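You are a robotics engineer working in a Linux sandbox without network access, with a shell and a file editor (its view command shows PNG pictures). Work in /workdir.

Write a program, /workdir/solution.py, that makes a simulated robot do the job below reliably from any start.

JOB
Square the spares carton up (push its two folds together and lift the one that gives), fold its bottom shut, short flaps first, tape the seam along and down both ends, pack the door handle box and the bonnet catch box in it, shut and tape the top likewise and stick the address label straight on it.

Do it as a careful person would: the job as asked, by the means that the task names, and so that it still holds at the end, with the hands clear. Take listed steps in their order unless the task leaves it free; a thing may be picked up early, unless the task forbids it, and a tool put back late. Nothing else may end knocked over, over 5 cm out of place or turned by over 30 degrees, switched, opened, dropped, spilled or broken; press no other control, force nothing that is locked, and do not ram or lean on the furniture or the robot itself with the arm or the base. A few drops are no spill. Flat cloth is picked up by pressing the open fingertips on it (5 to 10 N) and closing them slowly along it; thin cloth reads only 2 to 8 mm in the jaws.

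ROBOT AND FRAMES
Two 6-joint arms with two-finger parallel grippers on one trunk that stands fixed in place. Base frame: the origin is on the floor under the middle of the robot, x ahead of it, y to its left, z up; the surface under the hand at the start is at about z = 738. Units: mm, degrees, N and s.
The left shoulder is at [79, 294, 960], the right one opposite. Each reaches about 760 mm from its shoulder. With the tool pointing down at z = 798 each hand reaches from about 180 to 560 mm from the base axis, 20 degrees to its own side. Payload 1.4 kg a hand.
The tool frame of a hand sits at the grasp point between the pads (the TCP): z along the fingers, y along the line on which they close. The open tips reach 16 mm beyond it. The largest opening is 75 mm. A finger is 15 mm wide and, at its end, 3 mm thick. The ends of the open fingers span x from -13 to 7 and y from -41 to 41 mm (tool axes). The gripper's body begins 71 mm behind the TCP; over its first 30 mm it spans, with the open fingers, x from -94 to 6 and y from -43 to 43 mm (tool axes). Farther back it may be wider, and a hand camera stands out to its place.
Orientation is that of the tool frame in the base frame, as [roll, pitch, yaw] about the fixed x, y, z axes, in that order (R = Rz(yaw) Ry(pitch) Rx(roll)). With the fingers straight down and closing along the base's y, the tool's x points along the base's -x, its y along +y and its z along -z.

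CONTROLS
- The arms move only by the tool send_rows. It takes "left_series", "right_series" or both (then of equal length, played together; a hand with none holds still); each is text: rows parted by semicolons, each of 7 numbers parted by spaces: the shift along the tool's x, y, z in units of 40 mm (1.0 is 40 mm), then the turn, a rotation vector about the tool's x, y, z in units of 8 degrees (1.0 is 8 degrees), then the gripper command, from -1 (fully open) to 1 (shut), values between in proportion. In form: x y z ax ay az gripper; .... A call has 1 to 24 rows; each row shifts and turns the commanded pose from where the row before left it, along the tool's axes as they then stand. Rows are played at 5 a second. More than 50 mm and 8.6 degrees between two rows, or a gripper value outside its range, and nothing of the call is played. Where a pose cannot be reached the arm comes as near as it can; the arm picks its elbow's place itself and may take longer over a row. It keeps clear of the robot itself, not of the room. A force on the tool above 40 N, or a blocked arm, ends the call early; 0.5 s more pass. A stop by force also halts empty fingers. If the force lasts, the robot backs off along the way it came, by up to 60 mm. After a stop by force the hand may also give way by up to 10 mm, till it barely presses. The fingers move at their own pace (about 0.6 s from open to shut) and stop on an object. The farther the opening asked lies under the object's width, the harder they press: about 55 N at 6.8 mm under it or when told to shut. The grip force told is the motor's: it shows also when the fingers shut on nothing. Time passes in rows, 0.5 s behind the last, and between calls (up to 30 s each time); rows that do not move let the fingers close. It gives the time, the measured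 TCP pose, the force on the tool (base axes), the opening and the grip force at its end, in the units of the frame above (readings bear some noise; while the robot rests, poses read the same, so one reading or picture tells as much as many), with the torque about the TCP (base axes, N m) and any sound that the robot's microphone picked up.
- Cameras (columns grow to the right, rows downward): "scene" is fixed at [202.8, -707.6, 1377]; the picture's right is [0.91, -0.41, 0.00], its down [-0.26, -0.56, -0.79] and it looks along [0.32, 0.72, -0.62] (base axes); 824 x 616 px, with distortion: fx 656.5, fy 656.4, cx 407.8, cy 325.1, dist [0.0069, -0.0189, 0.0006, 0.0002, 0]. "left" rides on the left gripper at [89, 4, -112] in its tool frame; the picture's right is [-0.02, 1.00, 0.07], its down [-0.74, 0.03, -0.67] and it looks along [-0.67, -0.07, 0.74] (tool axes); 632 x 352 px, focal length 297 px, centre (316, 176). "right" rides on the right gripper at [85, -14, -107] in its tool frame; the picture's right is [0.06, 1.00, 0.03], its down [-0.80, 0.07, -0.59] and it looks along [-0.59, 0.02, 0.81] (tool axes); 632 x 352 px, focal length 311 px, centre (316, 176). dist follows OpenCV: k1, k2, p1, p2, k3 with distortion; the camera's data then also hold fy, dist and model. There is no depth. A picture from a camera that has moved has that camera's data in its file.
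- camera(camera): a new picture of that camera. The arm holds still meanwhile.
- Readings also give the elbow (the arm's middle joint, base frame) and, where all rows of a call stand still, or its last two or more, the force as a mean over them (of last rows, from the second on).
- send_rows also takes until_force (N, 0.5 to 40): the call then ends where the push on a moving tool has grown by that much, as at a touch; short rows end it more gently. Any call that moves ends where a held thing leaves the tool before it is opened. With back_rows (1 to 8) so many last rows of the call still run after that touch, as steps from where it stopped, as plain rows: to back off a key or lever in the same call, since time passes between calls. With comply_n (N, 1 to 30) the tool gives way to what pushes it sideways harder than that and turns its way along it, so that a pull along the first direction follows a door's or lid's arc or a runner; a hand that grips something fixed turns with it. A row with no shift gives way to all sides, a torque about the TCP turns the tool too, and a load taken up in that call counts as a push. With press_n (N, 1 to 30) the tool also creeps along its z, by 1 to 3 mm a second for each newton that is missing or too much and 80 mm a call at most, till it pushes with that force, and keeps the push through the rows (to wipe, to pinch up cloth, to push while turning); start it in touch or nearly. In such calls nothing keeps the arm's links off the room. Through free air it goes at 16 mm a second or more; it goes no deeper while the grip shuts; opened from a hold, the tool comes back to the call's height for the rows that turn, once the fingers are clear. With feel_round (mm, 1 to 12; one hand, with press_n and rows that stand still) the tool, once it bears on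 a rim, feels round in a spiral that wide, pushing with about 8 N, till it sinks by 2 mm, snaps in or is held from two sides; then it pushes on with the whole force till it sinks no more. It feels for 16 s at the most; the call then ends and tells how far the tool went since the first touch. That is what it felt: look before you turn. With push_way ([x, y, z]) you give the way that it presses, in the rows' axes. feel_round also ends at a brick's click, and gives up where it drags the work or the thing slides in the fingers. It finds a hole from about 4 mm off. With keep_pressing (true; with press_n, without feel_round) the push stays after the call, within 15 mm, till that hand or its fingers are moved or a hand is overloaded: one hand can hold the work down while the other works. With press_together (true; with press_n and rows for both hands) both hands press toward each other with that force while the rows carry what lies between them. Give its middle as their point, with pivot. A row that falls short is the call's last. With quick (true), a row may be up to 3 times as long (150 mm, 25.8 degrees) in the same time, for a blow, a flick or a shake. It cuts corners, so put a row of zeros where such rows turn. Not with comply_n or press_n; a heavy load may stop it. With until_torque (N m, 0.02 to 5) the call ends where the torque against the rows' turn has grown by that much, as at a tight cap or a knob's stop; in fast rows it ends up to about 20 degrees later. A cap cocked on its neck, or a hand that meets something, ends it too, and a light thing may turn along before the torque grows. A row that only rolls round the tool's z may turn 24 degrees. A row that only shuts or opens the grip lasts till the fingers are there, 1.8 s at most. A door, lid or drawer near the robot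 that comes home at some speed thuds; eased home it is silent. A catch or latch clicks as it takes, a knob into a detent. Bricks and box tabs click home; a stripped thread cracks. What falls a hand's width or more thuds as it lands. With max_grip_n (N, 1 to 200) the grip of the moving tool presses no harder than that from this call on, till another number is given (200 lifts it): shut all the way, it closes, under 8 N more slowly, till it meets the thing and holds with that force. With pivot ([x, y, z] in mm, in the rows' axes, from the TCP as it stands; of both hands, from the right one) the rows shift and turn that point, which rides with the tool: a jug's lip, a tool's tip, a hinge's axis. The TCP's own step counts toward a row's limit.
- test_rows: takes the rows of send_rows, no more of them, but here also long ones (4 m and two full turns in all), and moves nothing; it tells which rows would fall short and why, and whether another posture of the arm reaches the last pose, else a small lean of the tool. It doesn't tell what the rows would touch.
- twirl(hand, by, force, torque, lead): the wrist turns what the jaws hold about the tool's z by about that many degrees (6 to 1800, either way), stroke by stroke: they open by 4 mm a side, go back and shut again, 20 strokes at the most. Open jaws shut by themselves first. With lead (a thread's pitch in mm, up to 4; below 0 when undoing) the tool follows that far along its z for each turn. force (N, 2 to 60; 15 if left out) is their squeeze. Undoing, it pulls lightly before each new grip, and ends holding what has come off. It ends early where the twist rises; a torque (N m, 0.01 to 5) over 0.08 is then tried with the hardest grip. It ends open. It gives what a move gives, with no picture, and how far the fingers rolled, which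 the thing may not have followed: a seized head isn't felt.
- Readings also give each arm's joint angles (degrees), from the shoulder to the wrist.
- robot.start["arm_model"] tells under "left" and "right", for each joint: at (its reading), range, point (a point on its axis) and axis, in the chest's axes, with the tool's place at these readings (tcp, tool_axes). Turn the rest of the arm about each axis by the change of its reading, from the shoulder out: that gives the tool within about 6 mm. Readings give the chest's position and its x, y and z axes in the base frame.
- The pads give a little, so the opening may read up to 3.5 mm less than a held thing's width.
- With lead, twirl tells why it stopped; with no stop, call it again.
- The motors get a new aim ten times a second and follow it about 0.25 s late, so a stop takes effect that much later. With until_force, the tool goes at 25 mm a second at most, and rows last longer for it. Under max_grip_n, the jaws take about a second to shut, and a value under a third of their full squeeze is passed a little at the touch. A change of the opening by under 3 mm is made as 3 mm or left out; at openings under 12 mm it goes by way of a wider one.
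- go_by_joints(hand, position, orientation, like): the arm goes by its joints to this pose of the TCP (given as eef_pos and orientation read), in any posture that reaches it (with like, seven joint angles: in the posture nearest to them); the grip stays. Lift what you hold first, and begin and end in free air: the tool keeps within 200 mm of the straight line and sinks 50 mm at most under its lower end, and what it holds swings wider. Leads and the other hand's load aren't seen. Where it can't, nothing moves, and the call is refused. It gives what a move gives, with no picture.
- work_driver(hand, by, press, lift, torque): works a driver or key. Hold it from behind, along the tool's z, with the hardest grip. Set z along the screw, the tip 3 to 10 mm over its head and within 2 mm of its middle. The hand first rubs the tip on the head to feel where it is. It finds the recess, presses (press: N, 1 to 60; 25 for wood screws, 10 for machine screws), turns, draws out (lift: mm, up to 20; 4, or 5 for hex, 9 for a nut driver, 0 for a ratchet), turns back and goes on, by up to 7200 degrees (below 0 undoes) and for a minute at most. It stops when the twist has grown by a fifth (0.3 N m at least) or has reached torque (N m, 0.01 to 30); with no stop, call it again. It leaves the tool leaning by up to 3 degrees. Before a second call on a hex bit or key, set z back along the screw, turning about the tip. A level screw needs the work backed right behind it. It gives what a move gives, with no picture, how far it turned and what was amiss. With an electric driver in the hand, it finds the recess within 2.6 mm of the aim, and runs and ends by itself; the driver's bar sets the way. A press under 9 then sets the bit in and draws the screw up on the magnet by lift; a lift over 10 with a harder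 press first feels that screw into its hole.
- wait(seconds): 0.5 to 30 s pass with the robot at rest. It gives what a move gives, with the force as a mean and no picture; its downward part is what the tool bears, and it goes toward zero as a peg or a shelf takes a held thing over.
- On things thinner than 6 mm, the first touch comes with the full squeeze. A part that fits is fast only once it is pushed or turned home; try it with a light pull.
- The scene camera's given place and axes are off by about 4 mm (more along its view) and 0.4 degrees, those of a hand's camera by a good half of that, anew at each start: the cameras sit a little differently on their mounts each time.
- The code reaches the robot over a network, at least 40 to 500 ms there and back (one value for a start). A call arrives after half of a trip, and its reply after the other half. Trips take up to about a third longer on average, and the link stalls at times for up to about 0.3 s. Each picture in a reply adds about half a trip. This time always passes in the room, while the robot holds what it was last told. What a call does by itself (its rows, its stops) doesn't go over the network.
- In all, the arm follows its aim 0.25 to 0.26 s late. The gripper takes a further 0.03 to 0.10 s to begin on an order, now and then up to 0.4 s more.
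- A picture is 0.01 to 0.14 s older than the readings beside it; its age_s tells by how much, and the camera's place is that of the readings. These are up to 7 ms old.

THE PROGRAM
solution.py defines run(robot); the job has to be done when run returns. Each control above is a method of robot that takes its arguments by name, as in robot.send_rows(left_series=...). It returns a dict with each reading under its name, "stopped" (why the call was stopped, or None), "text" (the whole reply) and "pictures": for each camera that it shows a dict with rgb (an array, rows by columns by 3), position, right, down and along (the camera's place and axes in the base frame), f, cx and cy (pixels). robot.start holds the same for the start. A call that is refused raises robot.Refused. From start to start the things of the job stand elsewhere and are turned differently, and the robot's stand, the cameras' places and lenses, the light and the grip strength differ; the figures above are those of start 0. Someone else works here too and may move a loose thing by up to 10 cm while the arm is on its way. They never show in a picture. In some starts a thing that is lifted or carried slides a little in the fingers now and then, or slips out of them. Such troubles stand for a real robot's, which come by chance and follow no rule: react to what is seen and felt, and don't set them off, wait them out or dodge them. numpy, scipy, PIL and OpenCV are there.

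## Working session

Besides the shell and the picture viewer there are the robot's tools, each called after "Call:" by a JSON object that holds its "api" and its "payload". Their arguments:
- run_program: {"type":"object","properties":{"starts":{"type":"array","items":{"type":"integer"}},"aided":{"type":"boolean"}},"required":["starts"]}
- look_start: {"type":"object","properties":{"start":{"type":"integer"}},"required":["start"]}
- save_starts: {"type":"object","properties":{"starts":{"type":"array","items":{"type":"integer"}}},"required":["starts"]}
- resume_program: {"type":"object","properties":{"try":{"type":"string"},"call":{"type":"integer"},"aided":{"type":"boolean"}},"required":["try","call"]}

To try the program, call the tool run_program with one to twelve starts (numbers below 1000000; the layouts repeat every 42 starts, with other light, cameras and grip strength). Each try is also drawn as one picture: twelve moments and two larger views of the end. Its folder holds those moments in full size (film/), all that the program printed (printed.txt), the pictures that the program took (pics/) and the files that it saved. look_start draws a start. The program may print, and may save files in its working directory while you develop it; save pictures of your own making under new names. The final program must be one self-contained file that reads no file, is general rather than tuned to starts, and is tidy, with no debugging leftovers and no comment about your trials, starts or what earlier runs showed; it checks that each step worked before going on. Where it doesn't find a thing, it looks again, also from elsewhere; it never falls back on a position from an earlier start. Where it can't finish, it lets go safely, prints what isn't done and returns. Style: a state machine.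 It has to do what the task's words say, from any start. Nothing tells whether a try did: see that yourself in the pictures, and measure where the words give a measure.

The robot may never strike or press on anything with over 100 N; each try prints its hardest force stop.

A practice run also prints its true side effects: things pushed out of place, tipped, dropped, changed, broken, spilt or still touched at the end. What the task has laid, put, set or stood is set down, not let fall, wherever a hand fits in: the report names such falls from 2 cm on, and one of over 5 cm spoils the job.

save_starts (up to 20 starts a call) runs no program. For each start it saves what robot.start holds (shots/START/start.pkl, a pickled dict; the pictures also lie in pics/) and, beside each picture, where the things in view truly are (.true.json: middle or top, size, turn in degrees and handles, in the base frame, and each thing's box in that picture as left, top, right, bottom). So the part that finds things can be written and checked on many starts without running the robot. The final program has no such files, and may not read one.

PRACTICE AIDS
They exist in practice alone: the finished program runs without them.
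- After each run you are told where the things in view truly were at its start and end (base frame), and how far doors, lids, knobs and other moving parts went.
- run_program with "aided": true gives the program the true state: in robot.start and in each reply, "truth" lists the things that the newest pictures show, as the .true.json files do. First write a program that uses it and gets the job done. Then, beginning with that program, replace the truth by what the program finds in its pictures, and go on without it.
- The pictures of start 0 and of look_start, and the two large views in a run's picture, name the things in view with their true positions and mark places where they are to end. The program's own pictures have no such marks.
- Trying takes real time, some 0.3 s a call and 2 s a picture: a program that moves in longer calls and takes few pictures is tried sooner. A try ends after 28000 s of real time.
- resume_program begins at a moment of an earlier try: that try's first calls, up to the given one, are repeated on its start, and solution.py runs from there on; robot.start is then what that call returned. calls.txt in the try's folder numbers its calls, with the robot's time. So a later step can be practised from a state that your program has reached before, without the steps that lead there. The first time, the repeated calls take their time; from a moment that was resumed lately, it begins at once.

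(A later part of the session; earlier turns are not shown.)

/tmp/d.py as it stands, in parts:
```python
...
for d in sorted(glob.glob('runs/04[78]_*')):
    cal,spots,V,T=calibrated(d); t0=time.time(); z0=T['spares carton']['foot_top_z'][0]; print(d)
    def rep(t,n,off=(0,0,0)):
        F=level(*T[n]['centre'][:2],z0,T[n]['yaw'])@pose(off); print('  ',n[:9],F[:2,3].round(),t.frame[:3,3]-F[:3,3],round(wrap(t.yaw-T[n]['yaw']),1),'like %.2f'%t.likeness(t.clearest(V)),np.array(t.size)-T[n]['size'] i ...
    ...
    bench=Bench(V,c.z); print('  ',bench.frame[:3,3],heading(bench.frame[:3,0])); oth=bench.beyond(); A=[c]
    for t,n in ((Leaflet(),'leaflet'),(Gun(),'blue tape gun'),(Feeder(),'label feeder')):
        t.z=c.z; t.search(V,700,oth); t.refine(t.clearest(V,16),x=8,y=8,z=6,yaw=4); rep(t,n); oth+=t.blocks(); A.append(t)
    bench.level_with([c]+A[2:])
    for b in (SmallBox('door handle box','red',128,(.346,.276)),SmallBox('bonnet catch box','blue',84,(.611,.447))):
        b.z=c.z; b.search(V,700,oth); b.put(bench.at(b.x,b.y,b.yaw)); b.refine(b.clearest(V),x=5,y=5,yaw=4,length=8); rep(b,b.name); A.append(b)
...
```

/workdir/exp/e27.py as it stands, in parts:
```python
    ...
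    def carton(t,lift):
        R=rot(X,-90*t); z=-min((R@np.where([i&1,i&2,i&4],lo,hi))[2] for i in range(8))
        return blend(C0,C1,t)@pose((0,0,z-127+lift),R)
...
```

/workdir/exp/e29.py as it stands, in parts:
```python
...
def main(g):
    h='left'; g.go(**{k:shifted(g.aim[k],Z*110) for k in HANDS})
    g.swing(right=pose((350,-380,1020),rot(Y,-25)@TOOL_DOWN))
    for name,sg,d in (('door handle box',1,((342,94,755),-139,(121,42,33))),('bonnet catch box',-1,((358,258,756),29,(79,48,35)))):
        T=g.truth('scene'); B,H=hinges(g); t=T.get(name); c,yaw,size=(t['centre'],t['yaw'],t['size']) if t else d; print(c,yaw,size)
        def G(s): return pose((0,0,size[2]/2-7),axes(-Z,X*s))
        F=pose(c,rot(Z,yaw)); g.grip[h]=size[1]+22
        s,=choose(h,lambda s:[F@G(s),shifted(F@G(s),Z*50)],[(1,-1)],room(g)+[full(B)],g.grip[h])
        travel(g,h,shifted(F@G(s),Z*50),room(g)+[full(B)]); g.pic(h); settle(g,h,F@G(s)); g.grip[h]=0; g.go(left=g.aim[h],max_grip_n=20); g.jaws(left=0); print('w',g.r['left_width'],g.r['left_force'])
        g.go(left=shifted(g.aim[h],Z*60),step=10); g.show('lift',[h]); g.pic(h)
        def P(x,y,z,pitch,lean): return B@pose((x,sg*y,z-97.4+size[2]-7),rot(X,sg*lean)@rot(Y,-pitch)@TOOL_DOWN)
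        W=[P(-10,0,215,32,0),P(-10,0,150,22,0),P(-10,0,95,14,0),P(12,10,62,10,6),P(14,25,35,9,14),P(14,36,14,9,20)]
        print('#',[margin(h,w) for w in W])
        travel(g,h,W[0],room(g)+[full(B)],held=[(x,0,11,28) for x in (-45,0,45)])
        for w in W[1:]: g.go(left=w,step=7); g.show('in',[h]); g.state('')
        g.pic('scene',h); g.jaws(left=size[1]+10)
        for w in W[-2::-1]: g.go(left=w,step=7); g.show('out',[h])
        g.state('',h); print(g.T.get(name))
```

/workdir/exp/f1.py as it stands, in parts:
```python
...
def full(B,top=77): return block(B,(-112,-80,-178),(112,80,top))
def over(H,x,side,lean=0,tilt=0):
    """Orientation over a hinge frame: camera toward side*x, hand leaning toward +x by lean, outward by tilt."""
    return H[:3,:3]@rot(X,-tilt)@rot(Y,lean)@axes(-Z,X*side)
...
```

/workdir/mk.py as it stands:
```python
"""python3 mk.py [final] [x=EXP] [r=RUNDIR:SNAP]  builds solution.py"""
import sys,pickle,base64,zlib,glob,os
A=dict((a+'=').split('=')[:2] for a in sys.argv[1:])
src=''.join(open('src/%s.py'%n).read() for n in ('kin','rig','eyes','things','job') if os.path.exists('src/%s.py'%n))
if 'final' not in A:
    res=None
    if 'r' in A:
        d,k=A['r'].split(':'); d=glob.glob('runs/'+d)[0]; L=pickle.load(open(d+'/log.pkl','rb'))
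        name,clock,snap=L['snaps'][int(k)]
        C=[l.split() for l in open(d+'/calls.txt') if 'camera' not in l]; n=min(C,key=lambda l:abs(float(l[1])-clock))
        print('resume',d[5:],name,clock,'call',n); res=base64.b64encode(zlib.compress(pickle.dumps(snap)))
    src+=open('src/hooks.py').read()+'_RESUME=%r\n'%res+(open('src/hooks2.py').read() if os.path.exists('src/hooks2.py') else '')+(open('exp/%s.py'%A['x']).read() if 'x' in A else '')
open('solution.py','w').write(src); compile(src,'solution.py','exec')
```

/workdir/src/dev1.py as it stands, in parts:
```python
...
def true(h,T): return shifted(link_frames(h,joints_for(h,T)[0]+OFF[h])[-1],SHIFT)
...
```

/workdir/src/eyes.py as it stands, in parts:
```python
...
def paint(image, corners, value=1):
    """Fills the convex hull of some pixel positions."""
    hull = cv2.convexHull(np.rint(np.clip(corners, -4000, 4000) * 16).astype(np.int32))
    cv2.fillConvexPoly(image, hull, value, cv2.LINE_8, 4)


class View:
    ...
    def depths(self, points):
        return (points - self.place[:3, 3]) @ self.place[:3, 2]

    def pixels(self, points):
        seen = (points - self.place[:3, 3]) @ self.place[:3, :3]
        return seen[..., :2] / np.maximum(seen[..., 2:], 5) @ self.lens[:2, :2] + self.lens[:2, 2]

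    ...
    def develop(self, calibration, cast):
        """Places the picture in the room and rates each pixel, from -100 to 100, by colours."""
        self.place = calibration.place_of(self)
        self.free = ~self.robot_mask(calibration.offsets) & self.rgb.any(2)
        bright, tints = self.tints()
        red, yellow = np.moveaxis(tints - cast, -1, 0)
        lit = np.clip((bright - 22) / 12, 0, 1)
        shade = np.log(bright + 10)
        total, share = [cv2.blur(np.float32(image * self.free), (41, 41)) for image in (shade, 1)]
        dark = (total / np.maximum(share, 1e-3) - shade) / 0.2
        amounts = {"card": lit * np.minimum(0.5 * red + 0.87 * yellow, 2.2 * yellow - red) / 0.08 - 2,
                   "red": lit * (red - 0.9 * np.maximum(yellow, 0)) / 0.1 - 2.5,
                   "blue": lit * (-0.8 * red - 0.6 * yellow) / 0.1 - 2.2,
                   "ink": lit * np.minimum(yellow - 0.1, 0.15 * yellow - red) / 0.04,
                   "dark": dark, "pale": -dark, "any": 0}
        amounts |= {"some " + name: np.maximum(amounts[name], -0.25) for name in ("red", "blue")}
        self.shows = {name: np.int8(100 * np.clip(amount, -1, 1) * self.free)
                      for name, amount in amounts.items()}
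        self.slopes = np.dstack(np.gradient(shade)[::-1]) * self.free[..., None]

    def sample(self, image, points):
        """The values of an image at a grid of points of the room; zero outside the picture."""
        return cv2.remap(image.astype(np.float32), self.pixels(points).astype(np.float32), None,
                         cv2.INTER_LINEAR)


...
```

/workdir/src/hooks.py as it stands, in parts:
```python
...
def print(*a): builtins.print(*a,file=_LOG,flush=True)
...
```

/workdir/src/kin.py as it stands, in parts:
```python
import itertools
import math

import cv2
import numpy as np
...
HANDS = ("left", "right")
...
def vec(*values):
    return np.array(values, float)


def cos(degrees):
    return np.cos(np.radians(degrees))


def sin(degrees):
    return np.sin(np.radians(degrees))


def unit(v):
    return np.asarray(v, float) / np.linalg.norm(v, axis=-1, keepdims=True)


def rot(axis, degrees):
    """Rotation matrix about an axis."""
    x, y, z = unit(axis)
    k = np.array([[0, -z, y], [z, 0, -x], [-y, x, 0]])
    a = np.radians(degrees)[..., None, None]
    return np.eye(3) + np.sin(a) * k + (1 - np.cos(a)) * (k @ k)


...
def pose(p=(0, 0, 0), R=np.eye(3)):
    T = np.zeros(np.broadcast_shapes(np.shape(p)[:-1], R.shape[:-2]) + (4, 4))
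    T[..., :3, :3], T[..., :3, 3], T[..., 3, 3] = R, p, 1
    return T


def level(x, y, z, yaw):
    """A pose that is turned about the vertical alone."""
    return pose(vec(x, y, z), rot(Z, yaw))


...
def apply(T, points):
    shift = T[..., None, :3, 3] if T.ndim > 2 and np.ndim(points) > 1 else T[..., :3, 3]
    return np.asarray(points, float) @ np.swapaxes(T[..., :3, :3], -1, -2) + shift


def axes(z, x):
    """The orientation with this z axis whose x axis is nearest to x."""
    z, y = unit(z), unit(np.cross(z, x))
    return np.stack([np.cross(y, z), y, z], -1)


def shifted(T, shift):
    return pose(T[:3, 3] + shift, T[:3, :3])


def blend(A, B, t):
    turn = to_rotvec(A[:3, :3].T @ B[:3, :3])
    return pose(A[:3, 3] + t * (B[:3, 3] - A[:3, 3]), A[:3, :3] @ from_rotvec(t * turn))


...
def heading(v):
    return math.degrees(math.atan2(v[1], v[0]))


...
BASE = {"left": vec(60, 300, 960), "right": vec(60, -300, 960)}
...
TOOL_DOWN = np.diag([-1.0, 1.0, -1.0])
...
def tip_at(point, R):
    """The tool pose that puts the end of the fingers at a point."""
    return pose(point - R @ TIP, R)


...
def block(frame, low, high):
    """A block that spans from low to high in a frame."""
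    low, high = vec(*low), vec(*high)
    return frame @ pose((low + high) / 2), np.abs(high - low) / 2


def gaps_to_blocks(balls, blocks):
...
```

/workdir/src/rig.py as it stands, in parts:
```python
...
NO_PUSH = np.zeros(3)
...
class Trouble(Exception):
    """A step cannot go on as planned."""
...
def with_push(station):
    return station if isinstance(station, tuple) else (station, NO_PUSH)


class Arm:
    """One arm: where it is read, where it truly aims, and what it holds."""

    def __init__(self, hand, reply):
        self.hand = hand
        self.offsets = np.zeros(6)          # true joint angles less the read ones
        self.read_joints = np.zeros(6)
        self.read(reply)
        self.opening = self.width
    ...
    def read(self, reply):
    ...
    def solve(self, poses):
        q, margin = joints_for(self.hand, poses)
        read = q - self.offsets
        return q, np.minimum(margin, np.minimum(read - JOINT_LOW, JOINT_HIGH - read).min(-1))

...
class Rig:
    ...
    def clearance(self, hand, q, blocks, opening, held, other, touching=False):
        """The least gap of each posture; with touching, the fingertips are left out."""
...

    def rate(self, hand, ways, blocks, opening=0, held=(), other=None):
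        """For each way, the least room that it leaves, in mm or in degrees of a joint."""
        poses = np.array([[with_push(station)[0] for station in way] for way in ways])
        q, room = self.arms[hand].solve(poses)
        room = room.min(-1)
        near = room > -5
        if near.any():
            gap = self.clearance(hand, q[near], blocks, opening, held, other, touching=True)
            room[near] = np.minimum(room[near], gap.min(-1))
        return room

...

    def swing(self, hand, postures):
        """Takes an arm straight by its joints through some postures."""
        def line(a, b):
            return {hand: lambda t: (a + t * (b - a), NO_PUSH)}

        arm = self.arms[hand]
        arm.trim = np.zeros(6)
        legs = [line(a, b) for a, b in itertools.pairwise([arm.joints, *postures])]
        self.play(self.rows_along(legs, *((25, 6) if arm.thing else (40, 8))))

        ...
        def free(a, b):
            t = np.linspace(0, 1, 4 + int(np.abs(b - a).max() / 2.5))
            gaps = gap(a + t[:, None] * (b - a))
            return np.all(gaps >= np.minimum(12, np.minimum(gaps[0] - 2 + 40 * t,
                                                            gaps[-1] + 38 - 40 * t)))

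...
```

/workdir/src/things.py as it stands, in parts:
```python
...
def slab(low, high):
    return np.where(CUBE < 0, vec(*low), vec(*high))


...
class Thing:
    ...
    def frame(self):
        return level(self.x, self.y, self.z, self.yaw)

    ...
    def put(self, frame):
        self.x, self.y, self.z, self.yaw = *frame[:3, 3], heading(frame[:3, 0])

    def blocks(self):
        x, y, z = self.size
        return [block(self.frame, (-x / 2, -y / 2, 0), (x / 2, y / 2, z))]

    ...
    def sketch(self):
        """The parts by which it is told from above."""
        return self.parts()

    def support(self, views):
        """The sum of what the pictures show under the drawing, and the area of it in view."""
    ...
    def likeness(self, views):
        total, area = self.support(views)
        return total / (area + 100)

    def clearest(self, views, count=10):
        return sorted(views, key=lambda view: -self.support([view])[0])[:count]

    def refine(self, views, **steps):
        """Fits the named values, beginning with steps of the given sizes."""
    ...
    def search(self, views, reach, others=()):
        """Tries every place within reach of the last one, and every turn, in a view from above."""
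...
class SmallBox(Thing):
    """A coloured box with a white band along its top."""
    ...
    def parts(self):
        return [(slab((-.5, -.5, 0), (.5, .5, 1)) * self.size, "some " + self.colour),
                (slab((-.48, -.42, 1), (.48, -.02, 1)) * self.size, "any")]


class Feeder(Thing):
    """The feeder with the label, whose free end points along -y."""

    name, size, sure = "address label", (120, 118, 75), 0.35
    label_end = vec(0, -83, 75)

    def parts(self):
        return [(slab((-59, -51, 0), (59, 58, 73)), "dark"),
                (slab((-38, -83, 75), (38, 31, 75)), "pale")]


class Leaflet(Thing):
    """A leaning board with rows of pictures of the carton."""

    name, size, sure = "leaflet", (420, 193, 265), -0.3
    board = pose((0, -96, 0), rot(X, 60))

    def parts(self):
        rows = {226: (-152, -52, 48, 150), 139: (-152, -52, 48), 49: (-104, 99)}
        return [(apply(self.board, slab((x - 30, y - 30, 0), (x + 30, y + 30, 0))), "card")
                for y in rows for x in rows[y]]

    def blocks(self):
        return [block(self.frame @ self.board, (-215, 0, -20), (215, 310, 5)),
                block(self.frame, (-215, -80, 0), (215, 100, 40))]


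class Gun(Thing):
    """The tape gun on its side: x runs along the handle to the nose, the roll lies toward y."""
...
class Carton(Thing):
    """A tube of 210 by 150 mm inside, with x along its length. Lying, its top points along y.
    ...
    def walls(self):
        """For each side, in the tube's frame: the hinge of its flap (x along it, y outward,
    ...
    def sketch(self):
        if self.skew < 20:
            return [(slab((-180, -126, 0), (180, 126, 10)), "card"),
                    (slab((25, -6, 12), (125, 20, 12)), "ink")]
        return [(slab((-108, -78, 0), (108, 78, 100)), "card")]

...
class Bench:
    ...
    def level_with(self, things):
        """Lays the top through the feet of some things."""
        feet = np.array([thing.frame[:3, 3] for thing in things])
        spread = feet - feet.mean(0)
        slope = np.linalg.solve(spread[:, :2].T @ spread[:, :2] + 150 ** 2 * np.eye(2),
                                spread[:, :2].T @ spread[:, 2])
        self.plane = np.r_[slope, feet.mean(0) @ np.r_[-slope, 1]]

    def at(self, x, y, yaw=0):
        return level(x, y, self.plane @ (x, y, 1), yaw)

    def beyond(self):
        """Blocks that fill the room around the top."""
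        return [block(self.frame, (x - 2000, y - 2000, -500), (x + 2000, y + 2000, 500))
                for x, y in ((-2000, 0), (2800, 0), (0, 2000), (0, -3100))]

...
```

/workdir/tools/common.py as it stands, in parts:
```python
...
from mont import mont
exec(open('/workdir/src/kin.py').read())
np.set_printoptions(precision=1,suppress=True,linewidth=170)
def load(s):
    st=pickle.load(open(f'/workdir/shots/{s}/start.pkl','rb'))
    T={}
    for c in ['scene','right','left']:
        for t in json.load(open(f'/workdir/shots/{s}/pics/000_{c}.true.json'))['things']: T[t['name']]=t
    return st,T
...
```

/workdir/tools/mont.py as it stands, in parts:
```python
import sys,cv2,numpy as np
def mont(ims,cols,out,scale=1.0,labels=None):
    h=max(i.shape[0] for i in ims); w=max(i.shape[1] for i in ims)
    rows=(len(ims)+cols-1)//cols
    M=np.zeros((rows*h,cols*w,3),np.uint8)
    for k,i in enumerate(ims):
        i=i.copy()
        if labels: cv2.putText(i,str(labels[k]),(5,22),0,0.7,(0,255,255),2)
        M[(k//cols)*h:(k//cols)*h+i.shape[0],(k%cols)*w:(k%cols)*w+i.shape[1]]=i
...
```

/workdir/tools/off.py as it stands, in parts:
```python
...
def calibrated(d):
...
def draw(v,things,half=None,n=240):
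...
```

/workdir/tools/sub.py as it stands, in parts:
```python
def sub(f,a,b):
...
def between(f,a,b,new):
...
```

```bash
cd /workdir && python3 - <<'P'
exec(open('/workdir/tools/sub.py').read())
f='src/eyes.py'
between(f,'        amounts = {"card"','                   "blue"','''        redness = lit * (red - 0.8 * np.maximum(yellow, 0)) / 0.1 - 2.4
        amounts = {"card": np.minimum(lit * (0.5 * red + 0.87 * yellow) / 0.065 - 2, -redness),
                   "red": redness,
''')
sub(f,'''    def sample(self''','''    def without(self, things):
        """A copy of the picture in which some things are blanked out."""
        mask, view = np.zeros(self.free.shape, np.uint8), copy.copy(self)
        for thing in things:
            for corners, _ in thing.parts():
                corners = apply(thing.frame, corners)
                if self.depths(corners).min() > 10:
                    paint(mask, self.pixels(corners))
        view.free = self.free & (cv2.dilate(mask, np.ones((5, 5))) == 0)
        view.shows = {name: amount * view.free for name, amount in self.shows.items()}
        return view

    def sample(self''')
sub('src/kin.py','import itertools','import copy\nimport itertools')
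f='src/things.py'
between(f,'    """A leaning board','    def blocks(self):\n        return [block(self.frame @ self.board','''    """A printed board that leans back; it is found from the places of spots on it."""

    name, size = "leaflet", (420, 193, 265)
    board = pose((0, -96, 0), rot(X, 60))

    def __init__(self, spots, bench):
        super().__init__()
        heights = spots[:, 2] - np.c_[spots[:, :2], np.ones(len(spots))] @ bench.plane
        raised = (heights > 25) & (heights < 280) & (gaps_to_blocks((spots, 15), bench.beyond()) > 0)
        spots, heights, most = spots[raised], heights[raised], 0
        for yaw in range(-180, 0):
            along, depth, _ = (spots @ rot(Z, yaw)).T
            depth = depth - heights * cos(60) / sin(60) + 96
            agree = np.abs(depth - depth[:, None]) < 6
            if agree.sum(1).max(initial=0) > most:
                on = agree[agree.sum(1).argmax()]
                middle = np.percentile(along[on], (1, 99)).mean() + 6, depth[on].mean(), 0
                self.put(bench.at(*(rot(Z, yaw) @ middle)[:2], yaw))
                most = on.sum()
        if most < 30:
            raise Trouble("the leaflet was not found")

    def parts(self):
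        return [(apply(self.board, slab((-210, 0, 0), (210, 305, 0))), "pale")]

''')
s=open('/tmp/d.py').read()
s=s.replace("(Leaflet(),'leaflet'),","").replace("bench.level_with([c]+A[2:])","bench.level_with(A); l=Leaflet(spots,bench); rep(l,'leaflet'); V0=V; V=[v.without(A[1:]) for v in V]; A.append(l); oth+=l.blocks()")
open('/tmp/d.py','w').write(s)
P
cat tools/sub.py; python3 /tmp/d.py
```

```text
def sub(f,a,b):
    f='/workdir/src/%s.py'%f if '/' not in f else f
    s=open(f).read(); assert s.count(a)==1,(f,s.count(a),a[:70]); open(f,'w').write(s.replace(a,b))
def between(f,a,b,new):
    f='/workdir/src/%s.py'%f if '/' not in f else f
    s=open(f).read(); assert s.count(a)==1,(f,s.count(a),a[:70]); i=s.index(a); j=s.index(b,i+1) if b else len(s); open(f,'w').write(s[:i]+new+s[j:])
runs/047_start24
   spares ca [ 374. -140.] [-2.4 -4.2 -3.5] -0.9 like 0.98  t 1.6
   [207.8 373.6 733.5] -3.0000000000000004
   blue tape [ 428. -488.] [ 2.1  3.6 -2.7] 0.6 like 0.83  t 6.2
   label fee [544. 145.] [ 1.8 -4.3 -4.5] -0.8 like 0.70  t 7.1
   leaflet [785. -96.] [ 0.5 -1.1 -3.9] 0.0 like 0.16  t 7.1
   door hand [381. 267.] [ 3.1 -2.6 -4.5] -0.8 like 0.46 [-1.7 -0.3 -1. ] t 8.0
   bonnet ca [560. 260.] [ 3.2 -3.6 -4.7] -1.5 like 0.38 [-3.3 -1.9 -0.8] t 8.7
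runs/048_start10
   spares ca [ 334. -140.] [-12.7  -3.8  -4.4] -1.5 like 0.99  t 1.8
   [557.6 337.4 742.6] -50.0
   blue tape [ 124. -514.] [-7.3  2.  -0.5] -7.3 like 0.79  t 6.3
   label fee [674. -25.] [ -9.9 -10.6  -8.2] -1.2 like 0.67  t 7.2
   leaflet [ 522. -457.] [-7.   1.5 -4.3] -1.0 like 0.13  t 7.3
   door hand [561. 186.] [-4.1 -9.1 -8.1] -2.3 like 0.39 [-3.  -0.6 -1. ] t 8.1
   bonnet ca [414.  97.] [-7.1 -5.8 -6.6] -0.8 like 0.44 [-1.3 -0.8 -0.4] t 8.9
runs/048_start22
   spares ca [ 404. -142.] [-9.5 10.9 -7. ] 0.8 like 0.97  t 1.6
   [552.3 375.6 741. ] -38.0
   blue tape [ 208. -503.] [ 1.7 14.8 -4.4] 1.7 like 0.63  t 6.3
   label fee [728. -78.] [-11.7  18.   -9.8] 1.7 like 0.70  t 7.2
   leaflet [ 595. -483.] [13.1 32.6 -7.2] 1.0 like 0.17  t 7.3
   door hand [623.  43.] [-51.7  12.2  -9. ] 1.8 like 0.10 [-8.5 -2.5 -2.5] t 8.0
   bonnet ca [582. 195.] [-13.5  16.6  -9.6] 0.2 like 0.29 [-2.4 -1.5 -0.8] t 8.8
runs/048_start33
   spares ca [ 408. -414.] [-8.5 -9.  -3.9] -1.0 like 0.98  t 1.6
   [289.3 190.2 735.1] -7.0
   blue tape [ 507. -679.] [-5.1 -6.4  0.1] -1.2 like 0.74  t 6.0
   label fee [615. -34.] [ -3.8 -12.7  -4. ] -1.1 like 0.70  t 6.9
   leaflet [ 728. -367.] [-4.1 -0.5 -1.6] -2.0 like 0.17  t 6.9
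   door hand [466. -35.] [ -1.5 -10.5  -5. ] -0.4 like 0.38 [-0.5 -0.6 -0.2] t 7.8
   bonnet ca [356. -81.] [ -1.  -10.1  -5.3] 0.1 like 0.36 [1.  0.5 0.2] t 8.5
```

```bash
cd /workdir && cat > /tmp/e.py <<'P'
exec(open('tools/off.py').read())
cal,spots,V,T=calibrated('runs/048_start22')
b=SmallBox('door handle box','red',128,(.346,.276)); b.z=740; b.search(V,700); print(vars(b)); t=T[b.name]; b.put(level(t['centre'][0]-12,t['centre'][1]+17,739,t['yaw'])); W=b.clearest(V); b.refine(W,x=5,y=5,yaw=4,length=8); print(vars(b),b.likeness(W))
ims=[draw(v,[b],100) for v in W[:6]]
for v in W[:6]: v.rgb=np.dstack([np.uint8(v.shows['red'].astype(int)+120)]*3)
mont(ims+[draw(v,[b],100) for v in W[:6]],6,'v/a.png',.8)
P
python3 /tmp/e.py
```

```text
{'x': np.float64(570.0), 'y': np.float64(55.0), 'z': np.float64(740.0), 'yaw': -90.00000000000001, 'name': 'door handle box', 'colour': 'red', 'length': 128, 'proportions': (0.346, 0.276)}
{'x': np.float64(611.9649359082542), 'y': np.float64(57.615278205572544), 'z': np.float64(739.0), 'yaw': np.float64(-89.70949419986152), 'name': 'door handle box', 'colour': 'red', 'length': np.float64(134.9876609435839), 'proportions': (0.346, 0.276)} 0.35546608590996365
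```

View /workdir/v/a.png

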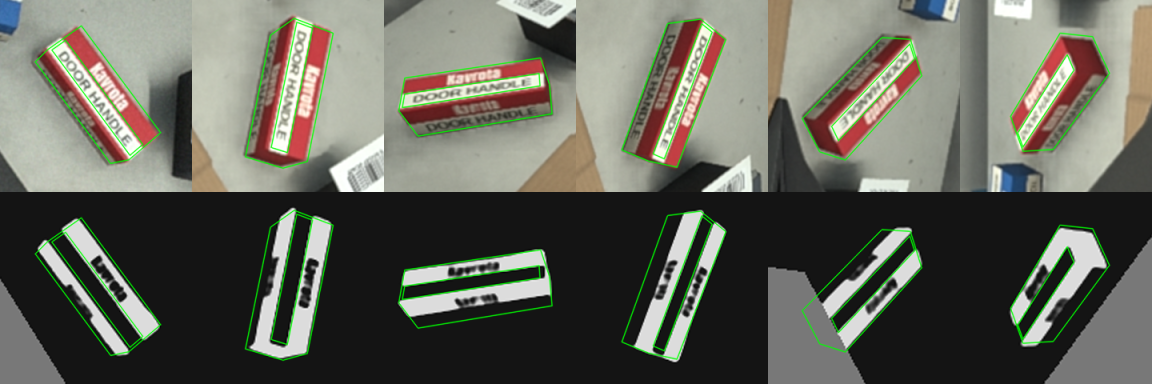

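```bash
cd /workdir && python3 - <<'P'
exec(open('/workdir/tools/sub.py').read())
sub('things','''* self.size, "any")]
''','''* self.size, "any")]

    def search(self, views, reach, others=()):
        def merit(frame):
            self.put(frame)
            return self.support(views)[0]

        super().search(views, reach, others)
        self.put(max([self.frame @ level(x, y, 0, yaw) for x in (-15, 0, 15)
                      for y in range(-49, 50, 7) for yaw in (0, 180)], key=merit))
''')
P
cat > tools/layouts.py <<'P'
exec(open('/workdir/tools/off.py').read())
def layout(s):
    T={}
    for k in (s,s+42,s+84):
        for f in glob.glob(f'/workdir/shots/{k}/pics/*.true.json'): T.update({t['name']:t for t in json.load(open(f))['things']})
    z=T['door handle box']['foot_top_z'][0]; A={}
    for k,t,n,off in (('carton',Carton(),'spares carton',75),('gun',Gun(),'blue tape gun',0),('feeder',Feeder(),'label feeder',0),('leaflet',object.__new__(Leaflet),'leaflet',0),('door',SmallBox('door handle box','red',128,(.346,.276)),'door handle box',0),('bonnet',SmallBox('bonnet catch box','blue',84,(.611,.447)),'bonnet catch box',0)):
        if n in T: t.put(level(*T[n]['centre'][:2],z,T[n]['yaw'])@pose((off,0,0))); t.length=T[n]['size'][0]; A[k]=t
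        elif k=='feeder' and 'address label' in T: n='address label'; t.put(level(*T[n]['centre'][:2],z,T[n]['yaw'])@pose((0,26,0))); A[k]=t
    b=object.__new__(Bench); ang,c={**pickle.load(open('/workdir/v/bench.pkl','rb')),22:(-39,(566,360)),33:(-6,(290,200))}[s]; b.frame=level(*c[:2],z,ang); b.plane=vec(0,0,z); A['bench']=b
    return A
def plan_view(A,extra=(),k=5):
    im=np.full((950//k,1300//k,3),255,np.uint8); px=lambda p:np.int32(np.stack([450-p[...,1],900-p[...,0]],-1)/k)
    cv2.polylines(im,[px(apply(A['bench'].frame,[(0,0,0),(800,0,0),(800,-1100,0),(0,-1100,0)]))],True,(0,0,0))
    for n,c in (('carton',(120,170,210)),('gun',(0,140,255)),('feeder',(60,60,60)),('leaflet',(190,190,190)),('door',(0,0,220)),('bonnet',(220,80,0))):
        if n in A:
            t=A[n]
            for i,(p,_) in enumerate(t.sketch()): cv2.fillConvexPoly(im,cv2.convexHull(px(apply(t.frame,p))),c if i==0 or n=='gun' else (150,220,150))
    for h in HANDS: cv2.circle(im,px(BASE[h]).tolist(),480//k,(200,200,200))
    cv2.rectangle(im,px(vec(168,438)).tolist(),px(vec(-100,-438)).tolist(),(120,120,120))
    for F,(x,y) in extra: cv2.polylines(im,[px(apply(F,[(-x,-y,0),(x,-y,0),(x,y,0),(-x,y,0)]))],True,(200,0,200))
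    return im
P
python3 - <<'P'
exec(open('tools/layouts.py').read())
mont([plan_view(layout(s),[(level(385,-65,0,-44),(108,78))]) for s in range(42)],6,'v/a.png',1,[str(s) for s in range(42)])
P
```

```text
(no output)
```

View /workdir/v/a.png

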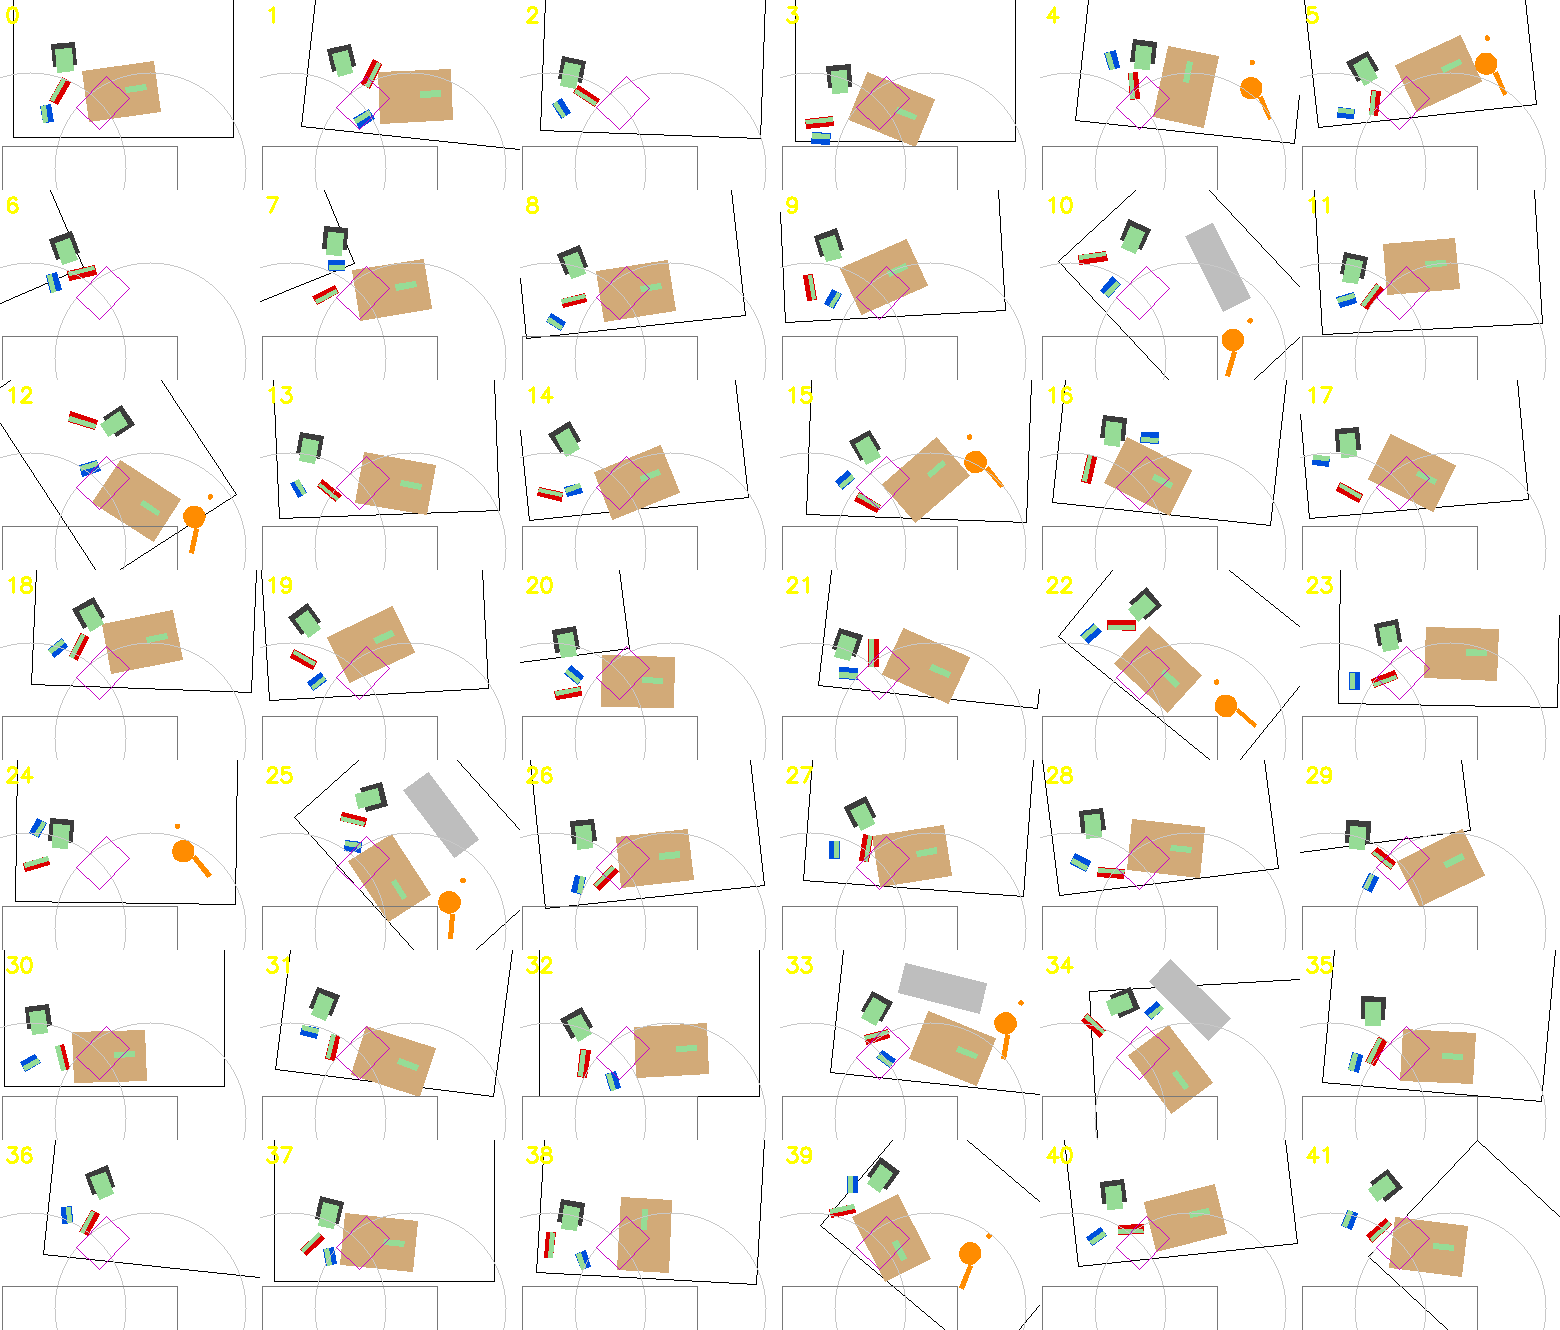

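```bash
cd /workdir && python3 - <<'P'
exec(open('/workdir/tools/sub.py').read())
between('rig','    def rate(self','    def swing','''    def rate(self, hand, poses, blocks, opening=0, held=(), other=None):
        """For each row of poses, the least room that it leaves, in mm or in degrees of a joint."""
        q, room = self.arms[hand].solve(poses)
        room = room.min(-1)
        near = room > -5
        if near.any():
            gap = self.clearance(hand, q[near], blocks, opening, held, other, touching=True)
            room[near] = np.minimum(room[near], gap.min(-1))
        return room

    def choose(self, hand, make, options, blocks, cost=lambda *option: 0, **carried):
        """Of all combinations of options, the one for which make gives the best way."""
        options = list(itertools.product(*options))
        room = self.rate(hand, np.array([poses_of(make(*o)) for o in options]), blocks, **carried)
        merit = 4 * np.minimum(room, 10) + 20 * np.minimum(room, 2) - [cost(*o) for o in options]
        if room[merit.argmax()] < -3:
            raise Trouble(f"the {hand} hand has no room for that")
        return options[merit.argmax()]

''')
sub('rig','''class Arm:''','''def poses_of(way):
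    return np.array([with_push(station)[0] for station in way])


class Arm:''')
sub('kin','import math\n','import math\nfrom functools import partial\n')
sub('/workdir/mk.py',"'things','job'","'things','ways','job'")
P
cat > src/ways.py <<'P'


# ---------------------------------------------------------------- ways of the hands
# Edges have frames like the flaps' hinges: x along the edge, y outward, z up.

EITHER = (1, -1)
OUTWARD = {"left": -1, "right": 1}          # each hand's end of the carton, along its x


def stance(side, tilt, lean=0, twist=0):
    """A hand over an edge: its camera toward side * x, tilted outward, leaning toward x."""
    return rot(Z, twist) @ rot(X, -tilt) @ rot(Y, lean) @ axes(-Z, side * X)


def touch(frame, turn, point, push=NO_PUSH):
    """The station with the fingertips at a point; turn, point and push are given in the frame."""
    return frame @ tip_at(vec(*point), turn), frame[:3, :3] @ vec(*push)


def reaching(hand, point, pitch, roll):
    """A hand over a point, its fingers pitched away from its shoulder."""
    return rot(Z, heading(point - BASE[hand])) @ rot(Y, -pitch) @ TOOL_DOWN @ rot(Z, roll)


def dragging_way(hand, points, press, pitch, roll):
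    """Presses the fingertips on the first point, draws them along the others and lifts them."""
    def at(point, up=0, push=0):
        return tip_at(point + Z * up, reaching(hand, points[0], pitch, roll)), -Z * push

    return [at(points[0], 35), at(points[0]), *[at(point, 0, press) for point in points],
            at(points[-1]), at(points[-1], 35)]


DRAGGING = ((10, 20, 30, 40, 50, 60, 68), (0, 45, -45))


def squaring_way(carton, hand, side, tilt, twist):
    """Both folds are pushed together; the left one stays down, the right one is led up and over."""
    base = carton.frame @ pose(-75 * cos(carton.skew) * X)
    turn = rot(Z, -90 * OUTWARD[hand]) @ stance(side, tilt, twist=twist)
    foot = vec(-103, 0, 8)

    def at(angle, squeeze, down=0):
        fold = vec(105 + 150 * cos(angle), 0, 6 + 150 * sin(angle))
        push = unit(fold - foot) * squeeze
        return (foot, push - 2 * Z) if hand == "left" else (fold, -push - down * Z)

    out = OUTWARD[hand] * X
    first = foot if hand == "left" else at(carton.skew - 1, 0)[0] + 2 * X
    down = -2 * Z * (first[2] < 20)
    way = [(first + 20 * out + 40 * Z,), (first + 20 * out,), (first + 20 * out, down), (first, down),
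           (first, 1.5 * down - 8 * out * (carton.skew < 20))]
    for angle, *push in ((6, 8), (9, 16), (20, 16), (30, 11), (45, 6), (60, 4), (75, 3), (90, 3),
                         (100, 2, 1), (110, 1, 2), (112, 0, 3)):
        way.append(at(angle, *push) if angle > carton.skew else way[-1])
    if hand == "left":
        way += [(foot + vec(-30, 0, 15),)] + [(foot + vec(-120, 0, 110),)] * 7
    else:
        way += [at(angle, 0, down) for angle, down in
                ((112, 3), (112, 3), (125, 3), (140, 3), (125, 2), (110, 1), (100, 0))]
        way.append((way[-1][0] + vec(80, 0, 30),))
    return [touch(base, turn, *station) for station in way]


SQUARING = {"left": (EITHER, (42, 48, 54), range(-30, 31, 15)),
            "right": (EITHER, (39, 45), range(-30, 31, 15))}
OVERFOLDED = 20                             # so many stations of that way lead to the farthest fold


def flap_grip(x, side, lean, fold=0, depth=50):
    """A hand that holds a flap by its faces, in the frame of the hinge."""
    return pose(R=rot(X, fold)) @ pose((x, CARD / 2, depth), stance(side, 0, lean))


def standing_way(carton, goal, side, lean):
    """The lying tube is taken by its upper bottom flap and stood on its top flaps."""
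    hinge, upright = carton.walls()["back"][0], goal @ pose(127 * Z)
    enter = carton.hinge("back") @ pose(flap_grip(-15, side, lean, -8)[:3, 3], stance(side, 25, lean))
    way = [shifted(blend(carton.tube, upright, t), Z * up) @ hinge @ flap_grip(-15, side, lean, -bend)
           for t, up, bend in ((0, 0, 25), (.15, 25, 25), (.3, 42, 25), (.5, 48, 15), (.75, 38, 8),
                               (1, 12, 3), (1, 0, 0))]
    return [enter @ pose(-70 * Z), enter, *way, way[-1] @ pose(-60 * Z)]


STANDING = (EITHER, (-50, -42, -35, -27, -20))


def clamp(hand, frame, turn, across, height, gap=0, squeeze=0):
    """The station of a hand's tips on its end wall of a carton that stands in the frame."""
    end = OUTWARD[hand]
    return touch(frame, rot(Z, -90 * end) @ turn, (end * (111 + gap), across, height),
                 (-end * squeeze, 0, 0.04 * squeeze))


CLAMPING = (EITHER, (35, 45), (-35, -25, -15, 15, 25, 35))


def sliding_way(carton, goal, hand, *option):
    at = partial(clamp, hand, turn=stance(*option), across=0, height=carton.middle[2] - carton.z + 20)
    return [at(carton.frame, gap=25), at(carton.frame), at(carton.frame, squeeze=7),
            at(goal, squeeze=7), at(goal), at(goal, gap=25)]


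def turning_way(carton, hand, *option):
    """Lifted by two points below its middle, the carton swings over; it is rolled on to its base."""
    path = [(-18, 91, 25), (-18, 91)] + [(across, height, 0, 9) for across, height in (
        (-18, 91), (-8, 105), (-8, 118), (-18, 128), (-28, 140), (-45, 143), (-45, 128), (-20, 124),
        (10, 112), (40, 96), (50, 88))] + [(50, 88), (50, 88, 30)]
    return [clamp(hand, carton.frame, stance(*option), *station) for station in path]


def creasing_way(hinge, force, backs, *option):
    """One hand pushes a flap in, while the other backs the opposite wall."""
    path = [(30, 52, 0, 0), (7, 52, 0, 0), (-9, 52, .8, .15), (-22, 50, .8, .4)]
    path += [(7 * cos(a) - 57 * sin(a), 57 * cos(a) + 7 * sin(a), cos(a), sin(a) + 0.3 * (a == 90))
             for a in (45, 60, 75, 90)] + [(-50, 30, 0, 0), (-30, 55, 0, 0), (30, 55, 0, 0)]
    if backs:
        path = [(max(out, 7), -15, inward, 0) for out, _, inward, _ in path]
    return [touch(hinge, stance(*option), (0, out, up), (0, -force * inward, -force * down))
            for out, up, inward, down in path]


CREASING = (EITHER, (35,), range(-30, 31, 5))
CREASED = 8


def overfolding_way(hinge, side, lean):
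    """The tips push a short flap far into the carton, so that it stays about level."""
    return [touch(hinge, stance(side, 16, side * lean),
                  (36 * side, 6 * cos(a) - 52 * sin(a), 52 * cos(a) + 6 * sin(a)),
                  -force * vec(0, cos(min(a, 130)), sin(min(a, 130))))
            for a, force in ((10, 0), (40, 0), (70, 3), (90, 5), (115, 5), (135, 5), (148, 6), (120, 3),
                             (90, 0), (50, 0), (10, 0))]


def tucking_way(hinge, lean):
    """The far long flap is taken by its end and bent in over the short flaps."""
    way = [hinge @ flap_grip(-82, -1, lean, fold, 56) for fold in (0, 20, 40, 62, 35)]
    return ([way[0] @ pose(-55 * Z), way[0]] + [(T, -3 * Z) for T in way[1:4]]
            + [way[4], way[4] @ pose(-60 * Z)])


def pinning_way(hinge, tilt):
    """The open fingers hold both short flaps down."""
    return [touch(hinge, rot(X, tilt) @ axes(-Z, -Y), (6, -102, up), -Z * down)
            for up, down in ((105, 0), (30, 0), (-5, 3))]
P
python3 - <<'P'
exec(open('/workdir/tools/layouts.py').read()); exec(open('/workdir/src/ways.py').read())
class A0(Arm):
    def __init__(s,h): s.hand=h; s.offsets=np.zeros(6)
rig=object.__new__(Rig); rig.arms={h:A0(h) for h in HANDS}; B=[block(np.eye(4),(-500,-1500,0),(1500,1500,738))]
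def best(h,make,opts,F,**k):
    P=np.array([poses_of(make(*o)) for o in itertools.product(*opts)]); return rig.rate(h,F[:,None,None]@P,B,**k).max(1)
c=Carton(); c.put(np.eye(4)); xs=range(540,299,-40); ys=range(0,-401,-50)
print('square')
R=[]
for yaw in (-135,-115,-95,-75,-55):
    F=np.array([level(x,y,738,yaw) for x in xs for y in ys])
    r=np.min([best(h,partial(squaring_way,c,h),SQUARING[h],F) for h in HANDS],0); d=Carton(); d.skew=86
    for i,f in enumerate(F):
        d.put(f@pose(-70*X))
        if r[i]>0: r[i]=min(r[i],max(best('left',partial(standing_way,d,level(385,-90,738,a)),STANDING,np.eye(4)[None],opening=40)[0] for a in (-50,-75)))
    R.append(np.clip(r,0,99).reshape(len(xs),-1))
for i,x in enumerate(xs): print(x,' | '.join(' '.join('%2d'%v if v else ' .' for v in r[i]) for r in R))
P
```

```text
square
540  .  .  .  .  .  .  .  .  . |  .  .  .  .  .  .  .  .  . | 16 21 26 27 27 27  .  .  . |  7  .  .  .  .  .  .  .  . |  .  .  .  .  .  .  .  .  .
500  .  .  .  .  .  .  .  .  . |  .  .  .  .  .  .  .  .  . |  8 16 21 27 27 27 22  .  . | 21 26 17  .  .  .  .  .  . |  .  .  .  .  .  .  .  .  .
460  .  .  .  .  .  .  .  .  . |  .  .  .  .  .  .  .  .  . |  3 11 21 25 27 27 27 11  . | 21 24 27 25 10  .  .  .  . |  .  .  .  .  .  .  .  .  .
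420  .  .  .  .  .  .  .  .  . |  .  4 15 19 22 20 20  6  . |  0  8 18 22 27 27 27 17  . | 21 25 27 27 22  9  .  .  . |  .  .  .  .  .  .  .  .  .
380  .  .  .  .  .  .  .  .  . |  0  7  7 12 12 15 19 24  8 |  0  8 18 21 27 27 27 19  4 |  7  7  9  9  6  6  2  .  . |  .  .  .  .  .  .  .  .  .
340  .  .  .  .  .  .  .  .  . |  .  .  .  .  4 15 18 26 24 |  2  2 10 13 18 22 26 18  8 |  1  .  .  .  .  .  .  .  . |  .  .  .  .  .  .  .  .  .
300  .  .  .  .  .  .  .  .  . |  .  .  .  .  2 14 15 18 23 |  .  5  4  6  1  1  0  0  5 |  .  .  .  .  .  .  .  .  . |  .  .  .  .  .  .  .  .  .
```

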